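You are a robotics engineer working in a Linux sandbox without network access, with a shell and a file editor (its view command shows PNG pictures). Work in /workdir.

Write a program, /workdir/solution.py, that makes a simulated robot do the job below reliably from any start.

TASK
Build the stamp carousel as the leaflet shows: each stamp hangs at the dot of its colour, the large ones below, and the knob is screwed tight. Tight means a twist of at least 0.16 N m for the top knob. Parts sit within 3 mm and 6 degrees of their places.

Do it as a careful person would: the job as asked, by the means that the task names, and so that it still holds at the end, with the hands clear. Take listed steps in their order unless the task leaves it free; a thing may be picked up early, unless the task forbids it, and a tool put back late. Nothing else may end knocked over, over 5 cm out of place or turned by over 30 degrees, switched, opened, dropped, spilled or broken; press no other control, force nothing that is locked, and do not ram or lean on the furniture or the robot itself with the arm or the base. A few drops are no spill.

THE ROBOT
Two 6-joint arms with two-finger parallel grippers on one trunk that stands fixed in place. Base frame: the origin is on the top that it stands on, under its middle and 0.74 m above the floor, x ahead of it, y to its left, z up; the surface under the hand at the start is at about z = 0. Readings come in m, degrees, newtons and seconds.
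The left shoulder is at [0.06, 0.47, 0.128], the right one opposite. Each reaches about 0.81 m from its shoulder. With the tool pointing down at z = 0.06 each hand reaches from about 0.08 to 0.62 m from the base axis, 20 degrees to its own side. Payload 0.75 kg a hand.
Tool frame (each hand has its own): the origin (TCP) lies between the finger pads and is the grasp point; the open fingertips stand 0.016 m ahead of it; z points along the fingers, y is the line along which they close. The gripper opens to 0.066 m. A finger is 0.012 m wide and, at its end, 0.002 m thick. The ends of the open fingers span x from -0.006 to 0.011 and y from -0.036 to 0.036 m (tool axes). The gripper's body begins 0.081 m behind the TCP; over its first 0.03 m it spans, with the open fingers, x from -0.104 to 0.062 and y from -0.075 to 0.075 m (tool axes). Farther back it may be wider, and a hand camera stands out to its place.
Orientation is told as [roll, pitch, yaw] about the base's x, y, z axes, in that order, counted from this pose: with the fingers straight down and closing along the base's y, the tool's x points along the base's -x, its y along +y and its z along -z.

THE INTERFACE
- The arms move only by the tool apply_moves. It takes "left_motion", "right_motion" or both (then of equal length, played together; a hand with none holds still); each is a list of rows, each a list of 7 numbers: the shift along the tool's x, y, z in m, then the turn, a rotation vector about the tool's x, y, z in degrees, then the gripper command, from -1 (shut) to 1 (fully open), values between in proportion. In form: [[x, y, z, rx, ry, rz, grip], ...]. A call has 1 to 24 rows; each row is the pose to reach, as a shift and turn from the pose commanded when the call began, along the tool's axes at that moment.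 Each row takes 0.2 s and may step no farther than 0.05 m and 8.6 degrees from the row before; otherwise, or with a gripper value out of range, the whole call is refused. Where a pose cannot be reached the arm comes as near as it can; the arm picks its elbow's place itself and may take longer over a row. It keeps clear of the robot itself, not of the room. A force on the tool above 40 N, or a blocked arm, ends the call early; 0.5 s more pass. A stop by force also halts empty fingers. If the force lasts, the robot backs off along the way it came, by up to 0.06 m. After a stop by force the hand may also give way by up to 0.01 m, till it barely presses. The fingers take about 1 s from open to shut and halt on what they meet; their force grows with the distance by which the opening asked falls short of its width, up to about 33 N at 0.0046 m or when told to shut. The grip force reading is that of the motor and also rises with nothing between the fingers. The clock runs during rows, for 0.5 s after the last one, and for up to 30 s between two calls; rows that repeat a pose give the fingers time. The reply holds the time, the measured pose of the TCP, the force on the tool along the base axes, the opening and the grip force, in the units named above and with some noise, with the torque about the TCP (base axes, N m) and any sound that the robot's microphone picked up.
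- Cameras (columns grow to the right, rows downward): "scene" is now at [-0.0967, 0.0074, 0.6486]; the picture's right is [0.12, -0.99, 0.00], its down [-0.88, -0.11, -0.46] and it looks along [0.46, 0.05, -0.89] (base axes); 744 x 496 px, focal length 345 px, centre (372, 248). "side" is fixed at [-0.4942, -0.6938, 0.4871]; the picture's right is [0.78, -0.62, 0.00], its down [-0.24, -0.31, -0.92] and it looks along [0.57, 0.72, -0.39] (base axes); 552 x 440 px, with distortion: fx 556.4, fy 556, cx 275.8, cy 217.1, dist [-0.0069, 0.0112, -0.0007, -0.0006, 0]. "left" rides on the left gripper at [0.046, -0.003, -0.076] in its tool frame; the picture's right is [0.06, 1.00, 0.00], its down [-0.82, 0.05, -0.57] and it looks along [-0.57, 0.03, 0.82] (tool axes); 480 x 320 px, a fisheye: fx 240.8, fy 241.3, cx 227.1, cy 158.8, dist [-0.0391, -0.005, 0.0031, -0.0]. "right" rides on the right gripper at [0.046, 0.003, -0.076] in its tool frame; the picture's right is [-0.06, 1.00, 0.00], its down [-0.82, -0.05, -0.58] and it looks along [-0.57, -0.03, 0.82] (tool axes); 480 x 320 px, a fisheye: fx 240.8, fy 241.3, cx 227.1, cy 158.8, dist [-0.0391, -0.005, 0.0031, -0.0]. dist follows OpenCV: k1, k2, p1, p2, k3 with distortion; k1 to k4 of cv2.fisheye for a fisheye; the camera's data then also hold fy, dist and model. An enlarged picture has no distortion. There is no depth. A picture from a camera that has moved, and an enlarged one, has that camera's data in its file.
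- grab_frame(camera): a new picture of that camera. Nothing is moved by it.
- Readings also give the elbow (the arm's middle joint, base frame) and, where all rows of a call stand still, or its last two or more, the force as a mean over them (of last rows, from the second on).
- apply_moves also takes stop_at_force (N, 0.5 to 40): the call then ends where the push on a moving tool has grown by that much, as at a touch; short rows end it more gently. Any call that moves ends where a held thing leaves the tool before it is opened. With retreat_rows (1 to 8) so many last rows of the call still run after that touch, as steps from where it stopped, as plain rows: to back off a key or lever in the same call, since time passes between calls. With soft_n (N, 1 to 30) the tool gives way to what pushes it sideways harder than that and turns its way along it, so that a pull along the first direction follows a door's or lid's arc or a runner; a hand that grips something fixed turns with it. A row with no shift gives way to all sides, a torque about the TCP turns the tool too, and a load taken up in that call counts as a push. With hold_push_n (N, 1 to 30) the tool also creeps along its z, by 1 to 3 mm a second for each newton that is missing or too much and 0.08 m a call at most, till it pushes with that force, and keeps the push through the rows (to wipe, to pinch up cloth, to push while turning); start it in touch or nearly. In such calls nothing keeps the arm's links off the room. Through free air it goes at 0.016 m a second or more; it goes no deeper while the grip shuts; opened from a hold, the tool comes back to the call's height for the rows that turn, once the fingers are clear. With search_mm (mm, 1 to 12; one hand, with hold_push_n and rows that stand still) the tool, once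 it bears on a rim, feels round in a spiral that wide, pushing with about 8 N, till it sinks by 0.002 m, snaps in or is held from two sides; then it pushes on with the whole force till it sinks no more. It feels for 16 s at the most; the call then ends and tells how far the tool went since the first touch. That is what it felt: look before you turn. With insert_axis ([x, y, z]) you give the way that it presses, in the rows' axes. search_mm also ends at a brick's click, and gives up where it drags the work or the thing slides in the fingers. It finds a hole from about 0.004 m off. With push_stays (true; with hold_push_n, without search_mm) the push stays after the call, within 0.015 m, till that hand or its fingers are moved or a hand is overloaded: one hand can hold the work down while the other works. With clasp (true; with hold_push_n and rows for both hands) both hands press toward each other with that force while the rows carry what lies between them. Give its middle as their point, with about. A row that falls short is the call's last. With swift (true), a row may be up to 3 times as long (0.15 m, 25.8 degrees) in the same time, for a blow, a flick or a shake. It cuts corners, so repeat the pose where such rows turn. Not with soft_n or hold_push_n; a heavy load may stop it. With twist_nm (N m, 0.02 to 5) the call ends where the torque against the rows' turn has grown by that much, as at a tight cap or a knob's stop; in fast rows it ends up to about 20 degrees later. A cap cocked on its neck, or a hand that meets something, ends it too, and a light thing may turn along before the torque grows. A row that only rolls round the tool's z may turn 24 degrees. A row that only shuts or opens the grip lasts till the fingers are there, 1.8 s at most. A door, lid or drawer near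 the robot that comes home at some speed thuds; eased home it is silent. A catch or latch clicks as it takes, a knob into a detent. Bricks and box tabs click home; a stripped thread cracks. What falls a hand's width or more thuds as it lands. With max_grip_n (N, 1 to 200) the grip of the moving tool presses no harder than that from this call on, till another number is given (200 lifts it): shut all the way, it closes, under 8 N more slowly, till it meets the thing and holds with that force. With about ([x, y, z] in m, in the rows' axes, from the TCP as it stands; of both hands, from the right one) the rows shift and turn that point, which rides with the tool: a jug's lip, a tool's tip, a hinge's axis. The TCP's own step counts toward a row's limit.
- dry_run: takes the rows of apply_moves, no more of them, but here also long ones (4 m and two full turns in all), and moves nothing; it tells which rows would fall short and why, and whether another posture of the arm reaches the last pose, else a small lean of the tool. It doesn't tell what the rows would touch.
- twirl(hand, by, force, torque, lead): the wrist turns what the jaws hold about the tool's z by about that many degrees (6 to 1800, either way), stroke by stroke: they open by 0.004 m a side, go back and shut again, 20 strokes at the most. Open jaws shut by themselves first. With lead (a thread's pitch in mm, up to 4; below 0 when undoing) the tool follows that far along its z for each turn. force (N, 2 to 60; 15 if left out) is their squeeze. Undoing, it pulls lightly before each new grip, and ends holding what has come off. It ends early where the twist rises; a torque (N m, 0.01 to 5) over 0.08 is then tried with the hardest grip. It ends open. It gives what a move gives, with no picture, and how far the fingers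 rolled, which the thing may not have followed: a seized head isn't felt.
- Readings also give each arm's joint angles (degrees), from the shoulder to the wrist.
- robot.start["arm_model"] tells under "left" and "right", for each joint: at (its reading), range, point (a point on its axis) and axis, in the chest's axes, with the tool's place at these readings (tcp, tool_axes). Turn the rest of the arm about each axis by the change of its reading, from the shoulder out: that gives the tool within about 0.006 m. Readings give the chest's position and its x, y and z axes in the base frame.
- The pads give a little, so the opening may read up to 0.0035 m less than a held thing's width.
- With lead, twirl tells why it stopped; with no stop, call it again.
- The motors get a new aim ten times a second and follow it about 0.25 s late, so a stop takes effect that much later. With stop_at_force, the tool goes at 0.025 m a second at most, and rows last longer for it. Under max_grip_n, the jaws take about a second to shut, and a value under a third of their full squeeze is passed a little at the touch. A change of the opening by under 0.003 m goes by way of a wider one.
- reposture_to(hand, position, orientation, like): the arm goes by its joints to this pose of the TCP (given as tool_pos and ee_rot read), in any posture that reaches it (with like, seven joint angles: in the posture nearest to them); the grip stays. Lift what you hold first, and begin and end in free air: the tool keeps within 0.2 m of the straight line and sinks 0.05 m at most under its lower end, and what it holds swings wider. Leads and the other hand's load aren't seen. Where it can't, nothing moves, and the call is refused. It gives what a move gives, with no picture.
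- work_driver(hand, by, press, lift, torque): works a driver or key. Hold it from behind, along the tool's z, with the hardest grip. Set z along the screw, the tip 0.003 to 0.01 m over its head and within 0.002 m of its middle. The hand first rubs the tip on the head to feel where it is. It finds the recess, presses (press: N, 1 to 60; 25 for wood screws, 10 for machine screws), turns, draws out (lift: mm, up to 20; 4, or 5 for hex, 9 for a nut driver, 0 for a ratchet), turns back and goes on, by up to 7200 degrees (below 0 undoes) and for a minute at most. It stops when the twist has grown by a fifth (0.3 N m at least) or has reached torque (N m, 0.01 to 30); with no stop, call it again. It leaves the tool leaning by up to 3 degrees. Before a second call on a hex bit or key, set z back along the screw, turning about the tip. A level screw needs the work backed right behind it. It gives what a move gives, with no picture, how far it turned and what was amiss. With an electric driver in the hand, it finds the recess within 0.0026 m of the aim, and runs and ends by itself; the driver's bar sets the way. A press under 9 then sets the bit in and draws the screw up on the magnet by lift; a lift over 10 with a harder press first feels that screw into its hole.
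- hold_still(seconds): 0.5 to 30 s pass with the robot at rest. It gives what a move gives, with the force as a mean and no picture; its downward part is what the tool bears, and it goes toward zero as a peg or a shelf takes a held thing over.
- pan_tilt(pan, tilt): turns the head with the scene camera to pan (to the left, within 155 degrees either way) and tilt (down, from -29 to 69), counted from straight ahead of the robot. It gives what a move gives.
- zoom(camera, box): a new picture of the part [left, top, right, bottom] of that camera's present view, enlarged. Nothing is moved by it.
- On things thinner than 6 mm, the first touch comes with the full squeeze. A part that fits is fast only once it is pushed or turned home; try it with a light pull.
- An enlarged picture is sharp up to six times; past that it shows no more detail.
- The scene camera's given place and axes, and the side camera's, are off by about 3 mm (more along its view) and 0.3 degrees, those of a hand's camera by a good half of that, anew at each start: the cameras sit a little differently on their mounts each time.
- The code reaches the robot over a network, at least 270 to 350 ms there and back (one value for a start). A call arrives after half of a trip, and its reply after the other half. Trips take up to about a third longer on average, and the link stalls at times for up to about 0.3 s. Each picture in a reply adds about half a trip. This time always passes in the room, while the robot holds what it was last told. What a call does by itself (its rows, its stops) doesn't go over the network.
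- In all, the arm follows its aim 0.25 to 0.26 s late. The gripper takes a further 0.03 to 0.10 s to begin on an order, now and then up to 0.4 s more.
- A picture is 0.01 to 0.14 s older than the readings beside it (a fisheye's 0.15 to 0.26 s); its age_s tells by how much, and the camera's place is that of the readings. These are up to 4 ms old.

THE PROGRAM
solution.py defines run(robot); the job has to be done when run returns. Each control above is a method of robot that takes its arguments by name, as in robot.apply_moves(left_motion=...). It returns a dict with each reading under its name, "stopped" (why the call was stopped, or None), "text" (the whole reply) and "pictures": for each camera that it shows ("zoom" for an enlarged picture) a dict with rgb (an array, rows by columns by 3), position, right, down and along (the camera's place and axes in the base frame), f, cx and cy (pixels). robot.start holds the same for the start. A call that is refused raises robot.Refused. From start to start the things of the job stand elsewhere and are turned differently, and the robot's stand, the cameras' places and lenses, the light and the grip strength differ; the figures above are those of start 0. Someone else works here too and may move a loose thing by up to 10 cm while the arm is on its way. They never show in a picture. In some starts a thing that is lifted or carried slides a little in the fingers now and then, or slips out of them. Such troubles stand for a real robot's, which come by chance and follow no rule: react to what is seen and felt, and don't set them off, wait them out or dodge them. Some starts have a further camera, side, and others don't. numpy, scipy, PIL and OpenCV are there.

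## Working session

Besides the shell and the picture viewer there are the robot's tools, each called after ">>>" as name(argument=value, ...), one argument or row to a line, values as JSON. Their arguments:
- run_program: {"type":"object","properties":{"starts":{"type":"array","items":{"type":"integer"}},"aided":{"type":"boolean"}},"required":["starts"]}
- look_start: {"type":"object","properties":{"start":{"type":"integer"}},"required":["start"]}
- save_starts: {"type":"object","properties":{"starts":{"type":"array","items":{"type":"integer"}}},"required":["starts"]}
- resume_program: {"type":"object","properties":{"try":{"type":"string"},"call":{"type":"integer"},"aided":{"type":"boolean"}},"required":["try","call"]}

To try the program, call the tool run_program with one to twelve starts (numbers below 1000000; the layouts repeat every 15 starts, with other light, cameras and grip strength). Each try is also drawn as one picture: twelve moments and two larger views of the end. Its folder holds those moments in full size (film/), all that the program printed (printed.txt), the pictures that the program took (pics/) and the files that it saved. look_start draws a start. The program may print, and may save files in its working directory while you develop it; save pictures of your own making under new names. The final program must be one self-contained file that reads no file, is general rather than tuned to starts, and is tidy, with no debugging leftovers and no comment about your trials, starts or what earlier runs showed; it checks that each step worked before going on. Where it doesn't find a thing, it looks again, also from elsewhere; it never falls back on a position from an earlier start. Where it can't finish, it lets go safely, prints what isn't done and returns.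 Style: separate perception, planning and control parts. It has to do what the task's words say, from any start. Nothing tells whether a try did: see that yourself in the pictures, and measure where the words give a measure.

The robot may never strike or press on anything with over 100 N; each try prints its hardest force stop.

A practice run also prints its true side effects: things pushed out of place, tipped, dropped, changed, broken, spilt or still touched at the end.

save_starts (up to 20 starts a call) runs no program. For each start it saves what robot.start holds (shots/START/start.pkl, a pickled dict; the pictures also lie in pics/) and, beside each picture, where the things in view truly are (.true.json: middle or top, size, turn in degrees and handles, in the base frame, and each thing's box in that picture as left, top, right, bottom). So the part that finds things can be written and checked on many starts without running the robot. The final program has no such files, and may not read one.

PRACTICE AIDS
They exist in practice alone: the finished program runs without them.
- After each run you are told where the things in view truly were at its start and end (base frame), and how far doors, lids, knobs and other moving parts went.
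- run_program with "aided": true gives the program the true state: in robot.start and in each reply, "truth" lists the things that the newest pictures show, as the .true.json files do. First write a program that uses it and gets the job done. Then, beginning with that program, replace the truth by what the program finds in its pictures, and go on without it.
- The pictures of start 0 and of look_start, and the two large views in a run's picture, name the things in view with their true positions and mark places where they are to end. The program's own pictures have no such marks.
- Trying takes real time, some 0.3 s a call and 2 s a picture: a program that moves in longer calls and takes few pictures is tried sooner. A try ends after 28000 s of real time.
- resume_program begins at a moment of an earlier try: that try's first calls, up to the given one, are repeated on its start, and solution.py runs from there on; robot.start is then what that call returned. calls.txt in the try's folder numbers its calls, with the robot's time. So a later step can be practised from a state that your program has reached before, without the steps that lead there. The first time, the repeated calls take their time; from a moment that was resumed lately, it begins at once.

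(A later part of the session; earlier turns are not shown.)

```bash
cd /workdir && cat src/75_handling.py src/90_job.py
```

```text
# =============================================================================
# Control: finding, taking and putting down parts
# =============================================================================

FIRM_GRIP = 25
LIGHT_GRIP = 6
BLOCKED = 5 * MM


class Handler:
    """Finds, takes and puts down parts with both arms."""

    def __init__(self, robot):
        self.robot, self.world = robot, World(robot)
        self.arms = {hand: Arm(robot, self.world, hand) for hand in self.world.tools}
        self.spots = []
        self.stamp_arm = None

    def nearest_arm(self, point):
        return min(self.arms.values(), key=lambda arm: norm(point - arm.chain.shoulder))

    def park(self, but=None):
        """Takes hands out of each other's way and out of the head's view of the parts."""
        for arm in self.arms.values():
            towards = -np.sign(arm.chain.shoulder[1]) * 25 * DEG
            goal = Pose(flat(arm.chain.shoulder) + 0.25 * heading(towards) + UP * 0.18,
                        leaning(towards, 0))
            if arm.load and not arm.on_rim:
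                goal = carrying(arm.load.local, Pose(flat(goal.p) + UP * 0.1), towards)
            if arm is not but and norm(goal.p - arm.pose.p) > 0.02:
                arm.travel(goal, margin=0.025)
                arm.resync()

    # -- looking

    def survey(self):
        """Finds the parts with the head, and lets each hand find its own true place from them."""
        world = self.world
        self.robot.pan_tilt(pan=0, tilt=68)
        for _ in range(2):
            if world.leaflet.lost:
                world.find_leaflet(world.overhead.view())
            world.search_table(undisturbed=True)
            if world.leaflet.lost or world.missing:
                self.park()
        self.find(world.foot)
        for arm in self.arms.values():
            self.orient(arm)
        self.note_places()

    def orient(self, arm):
        world = self.world
        world.sight_fingers(arm.hand)
        parts = [part for part in world.kit if part.loose and part.bearer
                 and self.nearest_arm(part.pose.p) is arm] or [world.foot]
        towards = bearing(np.mean([part.pose.p for part in parts], axis=0) - arm.chain.shoulder)
        self.park(but=arm)
        for height in (0.135, 0.18):
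            arm.travel(Pose(flat(arm.chain.shoulder) + 0.235 * heading(towards) + UP * height,
                            leaning(towards, -8 * DEG)), margin=0.035)
            arm.resync()
            if world.sight(arm.camera.view(), *parts, least=0.45):
                return
        raise Setback(f"the {arm.hand} hand does not see the parts")

    def note_places(self):
        """Notes the pegs, and the level spots that parts leave free for putting others down."""
        world = self.world
        world.fixtures += [(PEG, part.pose) for part in (world.short_sleeve, world.long_sleeve,
                                                         *world.wheels) if part.loose]
        homes = [stamp.pose.p for wheel in world.wheels for stamp in wheel.stamps if stamp.loose]
        if not homes:
            raise Setback("no stamp shows")
        self.spots = [(0, home) for home in homes]
        self.spots += [(5, flat(world.foot.pose.p) + 0.095 * heading(k)) for k in (-0.4, 0, 0.4)]
        if world.large_wheel.loose:
            self.spots += [(3, world.large_wheel.pose(0.045 * heading(k))) for k in range(6)]
        self.stamp_arm = self.nearest_arm(np.mean(homes, axis=0))

    def take_stock(self, parts):
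        """Counts those parts as lost that are no longer at their places."""
        if self.world.unseen(parts):
            self.park()
            for part in self.world.unseen(parts):
                self.world.lose(part)

    def find(self, *wanted):
        """Looks for missing parts with the head; if no wanted one shows, with the hands too."""
        world = self.world
        if all(part.lost for part in wanted) or (world.missing and not world.searched):
            self.park()
            world.search()
        places = [flat(part.pose.p) for part in (wanted[0], world.foot)]
        for place, arm in itertools.product(places, self.arms.values()):
            for pose in lookouts(world, arm.hand, place):
                if not all(part.lost for part in wanted):
                    return
                self.spot_from(arm, pose, place)
        if all(part.lost for part in wanted):
            raise Setback(f"the {wanted[0].name} is nowhere to be seen")

    def spot_from(self, arm, pose, place):
        if not arm.load:
            self.park(but=arm)
            arm.travel(pose, margin=0.025)
            self.world.spot(arm.camera.view(), self.world.missing, place + UP * BOARD_TOP / 2, 0.12)

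    def look_closer(self, part):
        """Looks at a toppled part from the side, for the height and the way that it lies."""
        arm = self.nearest_arm(part.middle)
        if part.kind.reversible and part.pose.axis @ (part.middle - arm.chain.shoulder) < 0:
            part.turn_over()
        self.park(but=arm)
        for pose in lookouts(self.world, arm.hand, part.middle):
            arm.travel(pose, margin=0.02)
            if self.world.sight(arm.camera.view(part.skin, 0.02), part, slack=part.sway(3, 4)):
                return

    def check_load(self, arm, view):
        """Looks how the held part sits in the fingers."""
        part = arm.load
        part.loosen(part.sway(0.3, 0.5))
        if not any(self.world.sight(view, part, slack=part.sway(*slack), least=0.5)
                   for slack in ((3, 6), (5, 15))):
            raise Setback(f"the {part.name} does not show in the fingers")

    # -- taking and putting down

    def fetch(self, part, goal, arms):
        """Gets a part into one of some arms, held so that it can be stood at a point; that arm.

        A part that lies awkwardly, or beyond these arms, is first put down on a free spot.
        """
        world, kind = self.world, part.kind
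        for _ in range(6):
            if part.held:
                arm = self.arms[part.parent.hand]
                if arm in arms and arm.holds_well():
                    return arm
                self.set_down(arm)
            self.find(part)
            if part.fitted:
                raise Setback(f"the {part.name} has dropped into its place")
            if not part.standing:
                self.look_closer(part)
            direct = (part.standing or kind.reversible) and plan_grasp(
                world, [arm.hand for arm in arms], part, kind.leans, [(0, goal)])
            plan = (direct
                    or plan_grasp(world, self.arms, part, (*kind.leans, 25, 45, -25), self.spots)
                    or plan_grasp(world, self.arms, part))
            if not plan:
                world.lose(part)
                break
            arm = self.arms[plan[0]]
            self.take(arm, part, plan[1])
            if not direct:
                self.set_down(arm)
            elif kind.reversible or isinstance(part, Wheel):
                return arm
            else:
                self.check_load(arm, arm.camera.view(part.skin, 0.015))
        raise Setback(f"there is no way to take the {part.name}")

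    def aim(self, arm, part, hold, way_off):
        """Lines the poised hand up with a part by looks from close by; the corrected grasp pose."""
        slack = (spread([4, 4, 2], 3) if isinstance(part, Wheel) else
                 spread([4, 4, 0.1], [0.1, 0.1, 0 if part.standing else 3]))
        for _ in range(3):
            if not self.world.sight(arm.camera.view(part.skin, 0.012), part, slack=slack):
                self.world.lose(part)
                raise Setback(f"the {part.name} is not where it was")
            pose = part.pose @ hold.inv()
            aside = norm(np.cross(pose.p - arm.pose.p, unit(way_off)))
            if aside > 3 * MM:
                arm.glide(pose + way_off)
            if aside < 6 * MM:
                break
        return pose

    def take(self, arm, part, grasp, lift=0.022):
        """Takes a part with a grasp, and lifts it."""
        self.park(but=arm)
        arm.open_for(grasp.width)
        arm.travel(grasp.poised)
        hold = grasp.pose.inv() @ part.pose
        pose = self.aim(arm, part, hold, grasp.way_off)
        with arm.leaving_by(lambda: [arm.pose + grasp.way_off]):
            arm.glide(pose + UP * 0.5 * MM)
            if arm.settle(pose, part.kind.pad, 1.3, 1.3) > BLOCKED:
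                self.world.lose(part)
                raise Setback(f"the fingers do not get round the {part.name}")
            if arm.on_rim:
                arm.glide(pose @ grasp.pose.inv() @ grasp.swung, pace=0.005)
            arm.grip(0, FIRM_GRIP)
            if not arm.feels_part():
                arm.grip(opening_for(max(grasp.width, arm.tool.width - 7 * MM)))
                self.world.lose(part)
                raise Setback(f"the fingers missed the {part.name}")
            part.attach(arm.tool)
            if arm.on_rim:
                part.local = hanging_by_rim(part.plate, hold)
            else:
                part.local = part.local + [0, -arm.pose.inv()(part.middle)[1], 0]
            part.loosen(part.sway(0.7, 1))
            arm.glide(arm.pose + unit(grasp.way_off) * lift, pace=0.006)

    def lay_down(self, arm):
        """Lowers a wheel that is held by its rim on to a free spot, hub up."""
        wheel = arm.load
        grasp = plan_laying(self.world, wheel, self.spots)
        arm.travel(grasp.swung + HOVER)
        arm.glide(grasp.swung + UP * 5 * MM)
        self.world.lose(wheel)
        arm.release()
        arm.glide(grasp.pose, grasp.poised, pace=0.005)

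    def set_down(self, arm):
        """Puts the held part down on the best free spot."""
        part = arm.load
        self.park(but=arm)
        if arm.on_rim:
            return self.lay_down(arm)
        place = resting_place(self.world, part, opening_for(arm.girth), self.spots)
        arm.travel(place @ part.local.inv() + HOVER)
        with suppress(Setback):
            self.check_load(arm, arm.camera.view(part.skin, 0.015))
        pose = place @ part.local.inv()
        arm.glide(pose + UP * 5.5 * MM)
        if arm.pose.p[2] - pose.p[2] > 5.5 * MM + 2 * BLOCKED:
            arm.glide(pose + HOVER)
            self.spots = [(dislike + UNFIT * (norm(flat(spot - part.middle)) < 0.02), spot)
                          for dislike, spot in self.spots]
            raise Setback(f"something is in the way under the {part.name}")
        arm.glide(pose + UP * -0.5 * MM, pace=0.003)
        part.attach(self.world.table)
        part.local = place + flat(part.pose.p - place.p)
        part.loosen(spread([1.5, 1.5, 0.5], [0, 0, 2] if part.standing else 2))
        arm.release()
        arm.glide(arm.pose + UP * 0.02 + arm.pose.axis * -0.02)


class Job:
    """Works through the leaflet, and picks up the work again after a setback."""

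    MOST_IDLE_STEPS = 12
    MOST_IDLE_SECONDS = 700

    def __init__(self, robot):
        self.handler = Handler(robot)
        self.world = self.handler.world
        self.troubles = (Setback, robot.Refused, ValueError)
        self.measured, self.inspected = [], []
        self.tight = False

    def steps_left(self):
        """(what, how) for each step that is not done, in the leaflet's order."""
        handler, world = self.handler, self.world
        if not handler.stamp_arm:
            yield "finding the parts", handler.survey
        for sleeve, wheel in zip((world.short_sleeve, world.long_sleeve), world.wheels):
            for part in (sleeve, wheel):
                if not part.fitted:
                    yield f"putting on the {part.name}", partial(self.thread, part)
            names = [stamp.name for stamp in wheel.stamps if not wheel.holds(stamp)]
            if wheel not in self.inspected:
                if names:
                    yield f"hanging the {', '.join(names)}", partial(self.hang_next, wheel)
                yield f"checking the {wheel.name}", partial(self.inspect, wheel)
        if not world.knob.fitted:
            yield "putting on the knob", self.start_knob
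        if not self.tight:
            yield "tightening the knob", self.tighten

    def progress(self):
        """A count that grows as the job gets on."""
        return len(self.inspected) + sum(
            part.bearer.holds(part) if isinstance(part.bearer, Wheel) else part.fitted
            for part in self.world.kit)

    def review(self):
        """Steps back and looks at how things now stand."""
        self.handler.park()
        if not self.world.foot.lost:
            self.world.review_carousel()
        self.handler.take_stock([part for part in self.world.kit if part.loose and part.bearer])

    def thread(self, part):
        self.review()
        Threader(self.handler).thread(part)

    def hang_next(self, wheel):
        Hanger(self.handler, wheel).hang_next()

    def inspect(self, wheel):
        self.review()
        self.handler.take_stock(wheel.stamps)
        if wheel not in self.measured:
            self.world.measure_creep(wheel)
            self.measured.append(wheel)
        if all(map(wheel.holds, wheel.stamps)):
            self.inspected.append(wheel)

    def start_knob(self):
        Threader(self.handler).stand_knob()

    def tighten(self):
        Tightener(self.handler).tighten()
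        self.tight = True

    def recover(self):
        self.review()
        if not self.world.searched:
            self.world.search()

    def finish(self):
        """Puts down whatever is held and takes the hands clear."""
        for _ in range(3):
            with suppress(*self.troubles):
                for arm in self.handler.arms.values():
                    if arm.load:
                        self.handler.set_down(arm)
                return self.review()

    def report(self):
        """Takes a last look at the carousel and tells how the job stands."""
        fitted = [part for part in self.world.kit if part.fitted]
        left = [what for what, _ in self.steps_left()]
        left += [f"the {part.name} does not show in its place"
                 for part in self.world.unseen(fitted)]
        print(f"Not done: {'; '.join(left)}." if left else "The carousel is built, its knob tight.")

    def attempt(self, after_setback):
        """Tries the next step; whether it went well."""
        try:
            if after_setback:
                self.recover()
            _, step = next(self.steps_left())
            step()
        except self.troubles as trouble:
            print(f"Setback: {trouble}")
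            return False
        return True

    def run(self):
        """Takes steps till the job is done or has not got on for long."""
        best, since, idle_steps, went_well = 0, self.world.clock, 0, True
        while (any(self.steps_left()) and idle_steps < self.MOST_IDLE_STEPS
               and self.world.clock - since < self.MOST_IDLE_SECONDS):
            went_well = self.attempt(after_setback=not went_well)
            idle_steps += 1
            if self.progress() > best:
                best, since, idle_steps = self.progress(), self.world.clock, 0
        self.finish()
        self.report()


def run(robot):
    Job(robot).run()
```

```bash
cd /workdir && cat src/80_steps.py
```

```text
# =============================================================================
# Control: the steps of the leaflet
# =============================================================================


class Threader:
    """Puts sleeves, wheels and the knob over the post."""

    OVERLAP = 7.5 * MM

    def __init__(self, handler):
        self.handler, self.world, self.foot = handler, handler.world, handler.world.foot
        self.arm = self.part = self.towards = self.aside = None

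    def at(self, height, aside=(0, 0, 0)):
        """The tool's pose that has the held part on the post's line at a height."""
        return carrying(self.part.local, Pose(self.foot.pose(UP * height) + aside), self.towards)

    def look(self):
        """Sees the held part and the post's tip from the hand and from the head."""
        world, tip = self.world, self.foot.pose(UP * POST_TOP)
        view = self.arm.camera.view([tip + UP * 0.045, tip - UP * 0.02], 0.025)
        self.handler.check_load(self.arm, view)
        seen = world.sight(view, self.foot, slack=spread([2, 2, 0], 0))
        if world.small_wheel.fitted:
            seen = world.sight_wheel(view, world.small_wheel) or seen
        else:
            world.sight(world.overhead.view(self.part.skin, 0.01), self.part)
        if not seen and not isinstance(self.part, Wheel):
            raise Setback(f"the post does not show under the {self.part.name}")

    def start(self, part):
        """Gets a part's bore over the post's tip."""
        handler, world, foot = self.handler, self.world, self.foot
        arm = handler.fetch(part, foot.pose(UP * (POST_TOP + 0.008)), handler.arms.values())
        self.arm, self.part = arm, part
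        foot.loosen(spread([1, 1, 0], 0))
        world.sight(world.overhead.view(foot.skin, 0.005), foot, slack=spread([5, 5, 0], 0))
        self.towards = Planner(world, arm.hand, load=part, ignoring=[foot]).best_facing(
            Pose(foot.pose(UP * (POST_TOP + 0.01))))[1]
        arm.travel(self.at(POST_TOP + 0.022))
        self.check_load()
        for _ in range(2):
            arm.glide(self.at(POST_TOP + 0.007))
            for _ in range(2):
                self.look()
                arm.settle(self.at(POST_TOP + 0.006), part.local.p, 1.0, 2, tries=2)
            with arm.leaving_by(self.way_up):
                if self.feel_in():
                    return
            arm.glide(*self.way_up())
        raise Setback(f"the {part.name} does not go over the post")

    def feel_in(self):
        """Comes down on the tip and rubs round in a spiral till the part sinks; whether it did."""
        spiral = [(0.8 + 0.11 * a) * MM * heading(a) for a in np.arange(27) * 40 * DEG]
        for asides in [[np.zeros(3)], *itertools.batched(spiral, 3)]:
            self.arm.glide(*(self.at(POST_TOP - self.OVERLAP, a) for a in asides), pace=0.003)
            self.aside = np.mean(asides, axis=0)
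            if self.started:
                self.check_load()
                break
        return self.started

    @property
    def started(self):
        bottom = self.foot.pose.inv()(self.part.pose.p)
        return bottom[2] < POST_TOP - 4 * MM and norm(bottom[:2]) < 5 * MM

    def check_load(self):
        self.handler.check_load(self.arm, self.arm.camera.view(self.part.skin, 0.01))

    def way_up(self):
        return [self.arm.pose + UP * max(POST_TOP + 0.015 - self.part.pose.p[2], 0.01)]

    def thread(self, part):
        """Leads a sleeve or wheel down the post in a light grip, and sees that it is seated."""
        world, foot = self.world, self.foot
        self.start(part)
        arm = self.arm
        clearance = Planner(world, arm.hand, opening_for(arm.girth), ignoring=[part], margin=0.003)
        heights = np.arange(part.kind.seat + 3, 160, 3) * MM
        lowest = max([heights[0]] + [h + 3 * MM for h in heights
                                     if clearance.cost(self.at(h)) > UNFIT])
        with arm.leaving_by(self.way_up):
            arm.grip(0, LIGHT_GRIP)
            self.lower(lowest)
        seat = Pose(UP * part.kind.seat * MM, turn(UP * (part.pose.yaw - foot.pose.yaw)))
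        part.place(foot, seat, spread(0.2, [0.4, 0.4, 4 * isinstance(part, Wheel)]))
        arm.release()
        back = -unit(flat(arm.pose.axis))
        arm.glide(arm.pose + 0.02 * back + UP * 0.01, arm.pose + 0.05 * back + UP * 0.035,
                  pace=0.012)
        self.handler.park()
        if not world.sight(world.overhead.view(part.skin, 0.01), part, least=0.45):
            world.lose(part)
            raise Setback(f"the {part.name} does not show on its seat")

    def stand_knob(self):
        """Leaves the knob standing on the start of its thread."""
        knob = self.world.knob
        self.start(knob)
        knob.place(self.foot, Pose(UP * KNOB.seat * MM), spread([0.4, 0.4, 1.5], [1, 1, 0]))
        self.arm.release()
        self.arm.glide(self.arm.pose + HOVER)

    def lower(self, lowest):
        """Goes down in short stretches, feeling sideways where the part catches."""
        catches = 0
        while (height := self.part.pose.p[2]) > lowest + 5 * MM:
            if catches > 6:
                self.arm.grip(0, FIRM_GRIP)
                raise Setback(f"the {self.part.name} sticks on the post")
            stretch = 0.007 if catches else 0.012 if height > 0.16 else 0.03
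            feeler = 2 * MM * heading(2.5 * catches) * (catches > 0)
            goal = max(lowest, height - stretch)
            self.arm.glide(self.at(goal, self.aside + feeler), pace=0.005)
            if height > 0.16:
                self.check_load()
            catches = catches + 1 if self.part.pose.p[2] > goal + 3.5 * MM else 0


class Hanger:
    """Hangs the stamps of one wheel."""

    NUDGE = 1.6 * MM

    def __init__(self, handler, wheel):
        self.handler, self.world, self.wheel = handler, handler.world, wheel
        self.plans = {arm: Hanging(self.world, hand, wheel) for hand, arm in handler.arms.items()}
        self.arm = handler.stamp_arm
        self.stamp = self.towards = None

    @property
    def plan(self):
        return self.plans[self.arm]

    def at(self, *where):
        return carrying(self.stamp.local, self.plan.place(*where), self.towards)

    def look(self):
        """Sees the held stamp and the wheel in one picture."""
        view = self.arm.camera.view([self.wheel.pose.p, *self.stamp.skin], 0.025)
        if self.stamp.held:
            self.handler.check_load(self.arm, view)
        if not self.world.sight_wheel(view, self.wheel):
            raise Setback(f"the {self.wheel.name} does not stand as expected")
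        return view

    def way_out(self):
        if not self.stamp.held:
            return [self.arm.pose + HOVER]
        angle = wrap(bearing(self.stamp.pose.p - self.wheel.pose.p) - self.plan.station)
        return [self.at(angle, self.wheel.plate.seat + 2 * MM), self.at(angle, self.plan.outside)]

    def due(self, but=None):
        """The stamps to deal with next: those in hand come first, toppled and lost ones last."""
        def rank(s):
            ready = s.loose and self.plan.reachable(s)
            return [s.held, s.fitted, ready and s.standing, ready, True].index(True)

        undone = [s for s in self.wheel.stamps if s is not but and not self.wheel.holds(s)]
        return [s for s in undone if rank(s) == min(map(rank, undone))]

    def choose(self):
        """The stamp to take, and those whose slots it is to bring round; it may change the arm."""
        if not any(stamp.held or stamp.fitted for stamp in self.due()):
            self.handler.take_stock([stamp for wheel in self.world.wheels
                                     for stamp in wheel.stamps if stamp.loose])
            self.handler.find(*(list(filter(self.plan.reachable, self.due())) or self.due()))
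        cost, stamp = self.plan.next_stamp(self.due())
        if cost < UNFIT:
            return [stamp, *(other for other in self.due(but=stamp) if not other.fitted)]
        if stamp.fitted:
            self.arm = min(self.plans, key=lambda arm: abs(self.plans[arm].angle(stamp)))
            return [stamp]
        if stamp.held:
            self.handler.set_down(self.handler.arms[stamp.parent.hand])
        if not (cranking := self.plan.cranking(stamp)):
            raise Setback(f"the slot of the {stamp.name} cannot be reached")
        return cranking

    def hang_next(self):
        stamp, *later = self.choose()
        handler, arm, plan, wheel = self.handler, self.arm, self.plan, self.wheel
        self.stamp = stamp
        in_slot = stamp.fitted
        if in_slot:
            wheel.crept.discard(stamp)
            way = plan_grasp(self.world, [arm.hand], stamp, stamp.kind.leans)
            if not way:
                raise Setback(f"the {stamp.name} cannot be taken on the wheel")
            handler.take(arm, stamp, way[1], lift=6 * MM)
        else:
            handler.fetch(stamp, plan.place(0, plan.outside, 0.05).p, [arm])
        seat, entry = wheel.plate.seat, plan.angle(stamp)
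        release = plan.release_angle(stamp, later)
        planner = Planner(self.world, arm.hand, load=stamp, ignoring=[wheel, *wheel.stamps])
        self.towards = planner.best_facing(
            plan.place(release, seat, 0), plan.place((entry + release) / 2, seat),
            plan.place(entry, seat), plan.place(entry, seat if in_slot else plan.outside))[1]
        if not in_slot:
            self.line_up()
        with arm.leaving_by(self.way_out):
            self.slide_home(release)
        self.let_go()

    def line_up(self):
        """Brings the stamp's neck before the mouth of its slot."""
        arm, plan, stamp = self.arm, self.plan, self.stamp
        arm.travel(self.at(plan.angle(stamp), plan.outside))
        self.look()
        mouth = self.at(plan.angle(stamp), self.wheel.plate.radius + 7 * MM)
        arm.glide(mouth)
        arm.settle(mouth, stamp.local(UP * 0.024), 1.5, 2)

    def slide_home(self, release):
        """Slides the neck in, turns the wheel with it, and lowers it against the slot's end."""
        arm, plan, stamp, seat = self.arm, self.plan, self.stamp, self.wheel.plate.seat
        entry = plan.angle(stamp)
        arm.glide(*(self.at(angle, seat + 2.5 * MM) for angle in np.linspace(entry, release, 9)),
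                  self.at(release, seat + 0.8 * MM, 6 * MM), pace=0.006)
        self.wheel.spin(release - entry)
        self.look()
        if norm(stamp.misfit[:2]) > 7 * MM:
            raise Setback(f"the {stamp.name} has not gone into its slot")
        release = plan.angle(stamp)
        arm.settle(self.at(release, seat + 0.3 * MM, 5 * MM), stamp.local(UP * HEAD_BOTTOM), 1.2, 2)
        arm.glide(*(self.at(release, seat - self.NUDGE, raised) for raised in (3 * MM, 0)),
                  pace=0.003)

    def let_go(self):
        arm, stamp = self.arm, self.stamp
        stamp.attach(self.wheel)
        stamp.local = stamp.local + UP * -stamp.misfit[2]
        stamp.loosen(stamp.sway(1, 1.5))
        arm.release()
        arm.glide(arm.pose + UP * 0.028, pace=0.012)
        if not self.world.sight(self.look(), stamp, slack=stamp.sway(2, 5), least=0.5):
            self.world.lose(stamp)
        if not self.wheel.holds(stamp):
            raise Setback(f"the {stamp.name} does not hang right")


class Tightener:
    """Screws down the knob that stands on the post."""

    STROKE = 160
    HOME = 171.2 * MM
    TWIST = 0.3

    def __init__(self, handler):
        self.handler, self.world, self.knob = handler, handler.world, handler.world.knob
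        self.arm = handler.nearest_arm(self.knob.handle)
        self.drags = []

    def round_knob(self, R):
        """The tool's pose, with axes near R, that is in line with the post and about the knob."""
        R = turn(swing(R[:, 2], -UP)) @ R
        return Pose(self.knob.handle - R @ KNOB.pad, R)

    def look(self):
        """Sees the knob, against the small wheel; how high it stands on the post."""
        world, knob = self.world, self.knob
        view = self.arm.camera.view(world.small_wheel.skin, 0.005)
        world.foot.loosen(spread([1, 1, 0], [0, 0, 2]))
        knob.loosen(spread([0.1, 0.1, 1], 0.2))
        world.sight_wheel(view, world.small_wheel)
        if not world.sight(view, knob, slack=knob.sway(2, 3)):
            world.lose(knob)
            raise Setback("the knob does not show on the post")
        return knob.local.p[2]

    def pull_tight(self):
        """Turns on in small steps with a firm grip while the knob resists; whether it got tight."""
        arm, twists = self.arm, []
        arm.grip(0, FIRM_GRIP + 5)
        while len(twists) < 2 or (np.mean(twists[-2:]) > 0.06 and len(twists) < 24):
            arm.roll(3)
            twists.append(arm.twist - np.median(self.drags))
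            if sum(twists[-3:]) / 3 >= self.TWIST:
                return True
        return False

    def run_down(self):
        """Turns the knob in a grip light enough to slip at the end, then pulls it tight."""
        arm, heights = self.arm, []
        for stroke in range(1, 25):
            stalled = stroke % 6 == 0 and heights[-1] > max(heights[-5] - 0.7 * MM, self.HOME)
            if not stalled:
                arm.grip((KNOB.grip_width + 10) * MM)
            arm.roll(-self.STROKE / 2 - arm.tool.q[5] / DEG)
            self.drags.append(abs(arm.twist))
            heights.append(self.look())
            arm.settle(self.round_knob(arm.pose.R), KNOB.pad, 1.2, 1.5)
            if heights[-1] < self.HOME and self.pull_tight():
                return
            arm.grip(0, LIGHT_GRIP)
            arm.roll(self.STROKE / 2 - arm.tool.q[5] / DEG)
        raise Setback("the knob does not get tight")

    def tighten(self):
        arm, knob = self.arm, self.knob
        axes = leaning(bearing(knob.handle - arm.chain.shoulder), 0)
        self.handler.park(but=arm)
        arm.open_for(KNOB.grip_width * MM)
        arm.travel(self.round_knob(axes) + HOVER)
        self.look()
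        try:
            arm.glide(self.round_knob(axes))
            self.run_down()
        finally:
            arm.release()
            arm.glide(arm.pose + HOVER)
```

```bash
cd /workdir && bash dev/br 043_start18 160 231
```

```text
[177 299s]     travel right [ 80. -73. 106.] miss [-0.9  0.7  0.7] q [ 88.   5. 108.  -1.  56.  10.] F [0.1, -7.2, -1.4] w 21.8 load [ 77.  -72.8  51.8] tilt 1.5 yaw 9.7 
[178 299s]     held pink large stamp right [ 0.6 -0.   0.5] [-9.7 -0.4] err [-0.   0.9 -0.3] true tilt 2
[178 299s]     seen large wheel right [131.1  18.3  70.1] tilt 1.8 yaw 105.1 err [0.3 1.3 0.1] true tilt 2
[179 301s]     glide miss [0.4 0.3 0.4] F [-1.8, -6.9, -1.6] w 21.8 load [ 86.7 -58.3  51.1] tilt 1.6 yaw 9.5 err [-1.6  1.4 -0.4] true tilt 2
[180 306s]     glide miss [0.2 0.9 0.7] F [-0.4, -6.8, -0.7] w 21.8 load [146.9 -46.   46.8] tilt 2.0 yaw 9.7 err [-1.2  0.7 -0.7] true tilt 2
[181 306s]     held pink large stamp right [ 0.7 -0.   0.4] [-9.6 -0.4] err [-0.   0.9 -0.7] true tilt 2
[181 306s]     seen large wheel right [131.1  18.2  70.1] tilt 1.9 yaw 149.9 err [0.3 1.3 0.1] true tilt 2
[183 309s]     settle 2 [0.9 0.6 0.3] trim [ 0.   -0.03  0.11  0.02 -0.07  0.04]
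[184 310s]     glide miss [ 1.2  0.1 -0.4] F [1.2, -0.5, 3.4] w 21.8 load [148.1 -45.   40.8] tilt 1.9 yaw 9.6 err [-1.   1.2 -0.7] true tilt 2
[185 311s]     grip (0.0378,) 0.1 F [1.4, 1.3, 2.2] w 37.8
[186 312s]     glide miss [-0.  -0.2 -0.8] F [-0.1, 0.5, -4.4] w 37.8
[187 312s]     seen large wheel right [131.   18.1  70.1] tilt 1.9 yaw 151.1 err [0.3 1.2 0.1] true tilt 2
[187 312s]     hung pink large stamp right rad/tan/z [-0.9  0.9 -0.1] tilt 0.5 err [ 0.1  1.1 -0.7] true tilt 2
[188 312s]   -- take right purple large stamp 
[190 318s]     travel right [   7. -206.   92.] miss [ 0.6 -1.1  1.2] q [101. -17. 136.  -0.  50.   0.] F [-0.1, 5.8, -0.8] w 37.8
[191 318s]     seen purple large stamp right [   6.9 -206.1    7.9] tilt 0.0 yaw -0.0 err [-1.1  0.9 -0.6] true tilt 0
[192 321s]     glide miss [ 0.6 -1.   0.2] F [0.9, 0.7, 3.2] w 37.8
[193 322s]     grip (0, 25) 22.4 F [1.4, -0.3, 2.3] w 21.8
[194 324s]     glide miss [-0.  -0.8 -0.5] F [-1.4, -0.6, -4.9] w 21.8 load [   6.5 -207.1   29.5] tilt 0.3 yaw -0.0 err [-2.5  2.  -0.1] true tilt 0
[195 324s]     held purple large stamp right [-2.  -0.1 -0.1] [-9.8 -0. ] err [-1.2  2.3  0.2] true tilt 0
[197 328s]   >> apply_moves stopped in row 9 (right hand): the held thing left the tool; the commanded pose is now the measured one
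[197 328s]   LOSE purple large stamp [  77.4 -107.7   86.3] tilt 1.9 yaw -23.0 no truth
[198 330s] SETBACK the purple large stamp slipped out of the right hand
[206 335s]   found purple large stamp fit 563 0.80 [  12.7 -173.9   19.9] tilt 98.0 yaw 67.7 err [ 0.7 -1.2 -5.8] true tilt 97
[207 335s]   -- take right red large stamp 
[209 358s]     travel right [190. -10. 123.] miss [ 1.   0.6 -0.3] q [ 73.  25.  74.   2.  79. -31.] F [-2.9, -10.4, -2.5] w 38.1
[210 358s]     hung red large stamp right rad/tan/z [-0.8  0.5 -0.2] tilt 0.6 err [ 0.1  1.7 -1.5] true tilt 2
[211 360s]     glide miss [ 0.5  1.  -0.1] F [2.6, 9.5, 0.2] w 38.1
[212 361s]     glide miss [1.6 0.9 0.9] F [-0.3, 0.6, 3.8] w 38.1
[213 362s]     settle 1 [ 0.9  0.3 -0.9] trim [ 0.01 -0.07  0.12  0.03 -0.06  0.01]
[214 364s]     grip (0, 25) 22.6 F [2.7, 10.8, 0.5] w 21.8
[215 365s]     glide miss [-0.1  0.3 -0.8] F [0.4, 1.9, -4.8] w 21.8 load [188.  -12.   44.2] tilt 2.5 yaw 51.3 err [-1.8  2.  -1.3] true tilt 2
[218 379s]     glide miss [-10.2  -4.3  -2.5] F [-3.6, -8.4, 3.6] w 21.8 load [ 59.2 -16.9  46.9] tilt 2.7 yaw -52.8 err [ 2.4  0.5 -2.6] true tilt 16
[219 379s]     held red large stamp right [ 0.6  0.  -0.3] [ 0.2 -0.1] err [ 2.1  0.8 -1.7] true tilt 17
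[219 379s]     UNSEEN large wheel right
[219 379s] SETBACK the large wheel does not stand as expected
[220 382s]     glide miss [ 7.4  1.6 -1. ] F [2.0, 10.7, 0.3] w 21.8 load [ 43.1 -26.2  52.6] tilt 1.6 yaw -54.6 err [ 1.8  1.7 -1.9] true tilt 14
[222 389s]     travel right [ 289. -363.  154.] miss [-2.4  0.9 -2.1] q [ 26. -18. 124.  -1.  74.   1.] F [5.0, 3.9, 1.6] w 21.8 load [ 283.9 -363.6   97.9] tilt 0.4 yaw 
[223 389s]     UNSEEN foot scene
[224 389s]     offsets scene [0.]
[224 389s]     UNSEEN large wheel scene
[227 399s]     travel right [ 75. -67. 106.] miss [ 1.3  0.2 -0.8] q [87. 12. 98.  2. 69. 57.] F [-0.2, -7.1, -0.7] w 21.8 load [ 71.5 -68.4  51.7] tilt 2.1 yaw -23.8 err
[228 399s]     held red large stamp right [ 0.7 -0.1 -0.2] [-11.7   0.2] err [-1.4  1.1 -1.4] true tilt 14
[228 399s]     UNSEEN large wheel right
[228 399s] SETBACK the large wheel does not stand as expected
[230 405s]     travel right [ 288. -364.  154.] miss [-2.8  0.5  1.5] q [ 25. -27. 131.  -0.  63.   1.] F [4.9, 3.3, 2.3] w 21.8 load [ 283.8 -363.7  101.5] tilt 0.2 yaw 
[231 405s]     UNSEEN foot scene
[232 405s]     offsets scene [0.]
[233 405s]   -- set_down right
[235 413s]     travel right [ 146. -254.   92.] miss [ 0.3 -0.2  0.7] q [ 68. -26. 143.  -0.  50.  -0.] F [1.3, 0.2, 3.0] w 21.8 load [ 146.1 -255.3   38.7] tilt 0.2 yaw 
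[236 413s]     held red large stamp right [ 0.7 -0.1 -0.4] [-11.9   0.2] err [-1.   1.4 -0.3] true tilt 0
[237 415s]     glide miss [ 0.   0.3 -0.1] F [1.2, -0.2, 2.5] w 21.8 load [ 145.9 -254.9   13.4] tilt 0.2 yaw 15.6 err [-2.1  1.1 -1.1] true tilt 0
[238 416s]     glide miss [ 0.2 -0.1  0.1] F [0.0, 1.3, 3.1] w 21.8 load [ 146.  -255.3    7.6] tilt 0.2 yaw 15.6 err [-0.9  1.7 -0.9] true tilt 0
[239 418s]     grip (0.0378,) 0.2 F [-0.3, 3.3, 2.6] w 37.8
[240 419s]     glide miss [-0.1 -0.5 -0. ] F [-1.9, 0.5, -4.5] w 37.8
[240 419s]   -- take right orange large stamp 
[242 424s]     travel right [128. -23. 125.] miss [0.6 0.8 0.5] q [81. 19. 84.  1. 75. 29.] F [-0.8, -8.4, -1.5] w 37.8
[243 424s]     hung orange large stamp right rad/tan/z [-0.6  0.2 -0.1] tilt 1.2 err [ 0.3  2.3 -0.1] true tilt 2
[244 425s]     glide miss [ 0.6  1.5 -1.2] F [2.0, 10.5, 1.3] w 37.8
[245 427s]     glide miss [ 0.3 -0.3 -0.1] F [0.3, 0.2, 3.8] w 37.8
[246 428s]     grip (0, 25) 22.6 F [-0.2, 2.3, 1.7] w 21.8
[247 430s]     glide miss [ 0.2 -0.5 -0.9] F [-0.7, -0.1, -3.8] w 21.8 load [125.4 -24.7  45.5] tilt 1.3 yaw -33.6 err [0.5 2.7 0. ] true tilt 2
[248 434s]     glide miss [-0.8 -0.6 -0.3] F [-1.1, -8.6, -1.2] w 21.8 load [136.9 -24.3  46.1] tilt 1.3 yaw -5.1 err [-0.6  3.5 -0.4] true tilt 2
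[249 434s]     held orange large stamp right [ 0.8  0.1 -1.6] [ 0.4 -0.2] err [ 0.5  2.1 -0.7] true tilt 2
[249 434s]     seen large wheel right [119.8  41.1  70.2] tilt 0.8 yaw 59.7 err [-0.1  1.1  0.2] true tilt 1
[250 435s]     settle 1 [-0.  -0.8 -0.4] trim [ 0.02 -0.03  0.05  0.01 -0.03  0.02]
[251 437s]     glide miss [ 1.  -0.2 -0.8] F [0.4, -1.6, 1.9] w 21.8 load [137.2 -21.7  39.5] tilt 0.8 yaw -5.2 err [-0.7  0.9 -1. ] true tilt 1
[252 438s]     grip (0.0378,) 0.1 F [0.3, -4.1, 2.1] w 37.8
[253 440s]     glide miss [ 0.2 -0.1 -1.4] F [-0.1, 1.1, -3.7] w 37.8
[254 440s]     seen large wheel right [119.8  41.2  70.2] tilt 1.3 yaw 60.7 err [-0.1  1.   0.2] true tilt 2
[254 440s]     hung orange large stamp right rad/tan/z [-0.6  0.6 -0.3] tilt 0.5 err [ 0.3  0.8 -0.2] true tilt 2
[259 445s] cpu 130.530883508
```

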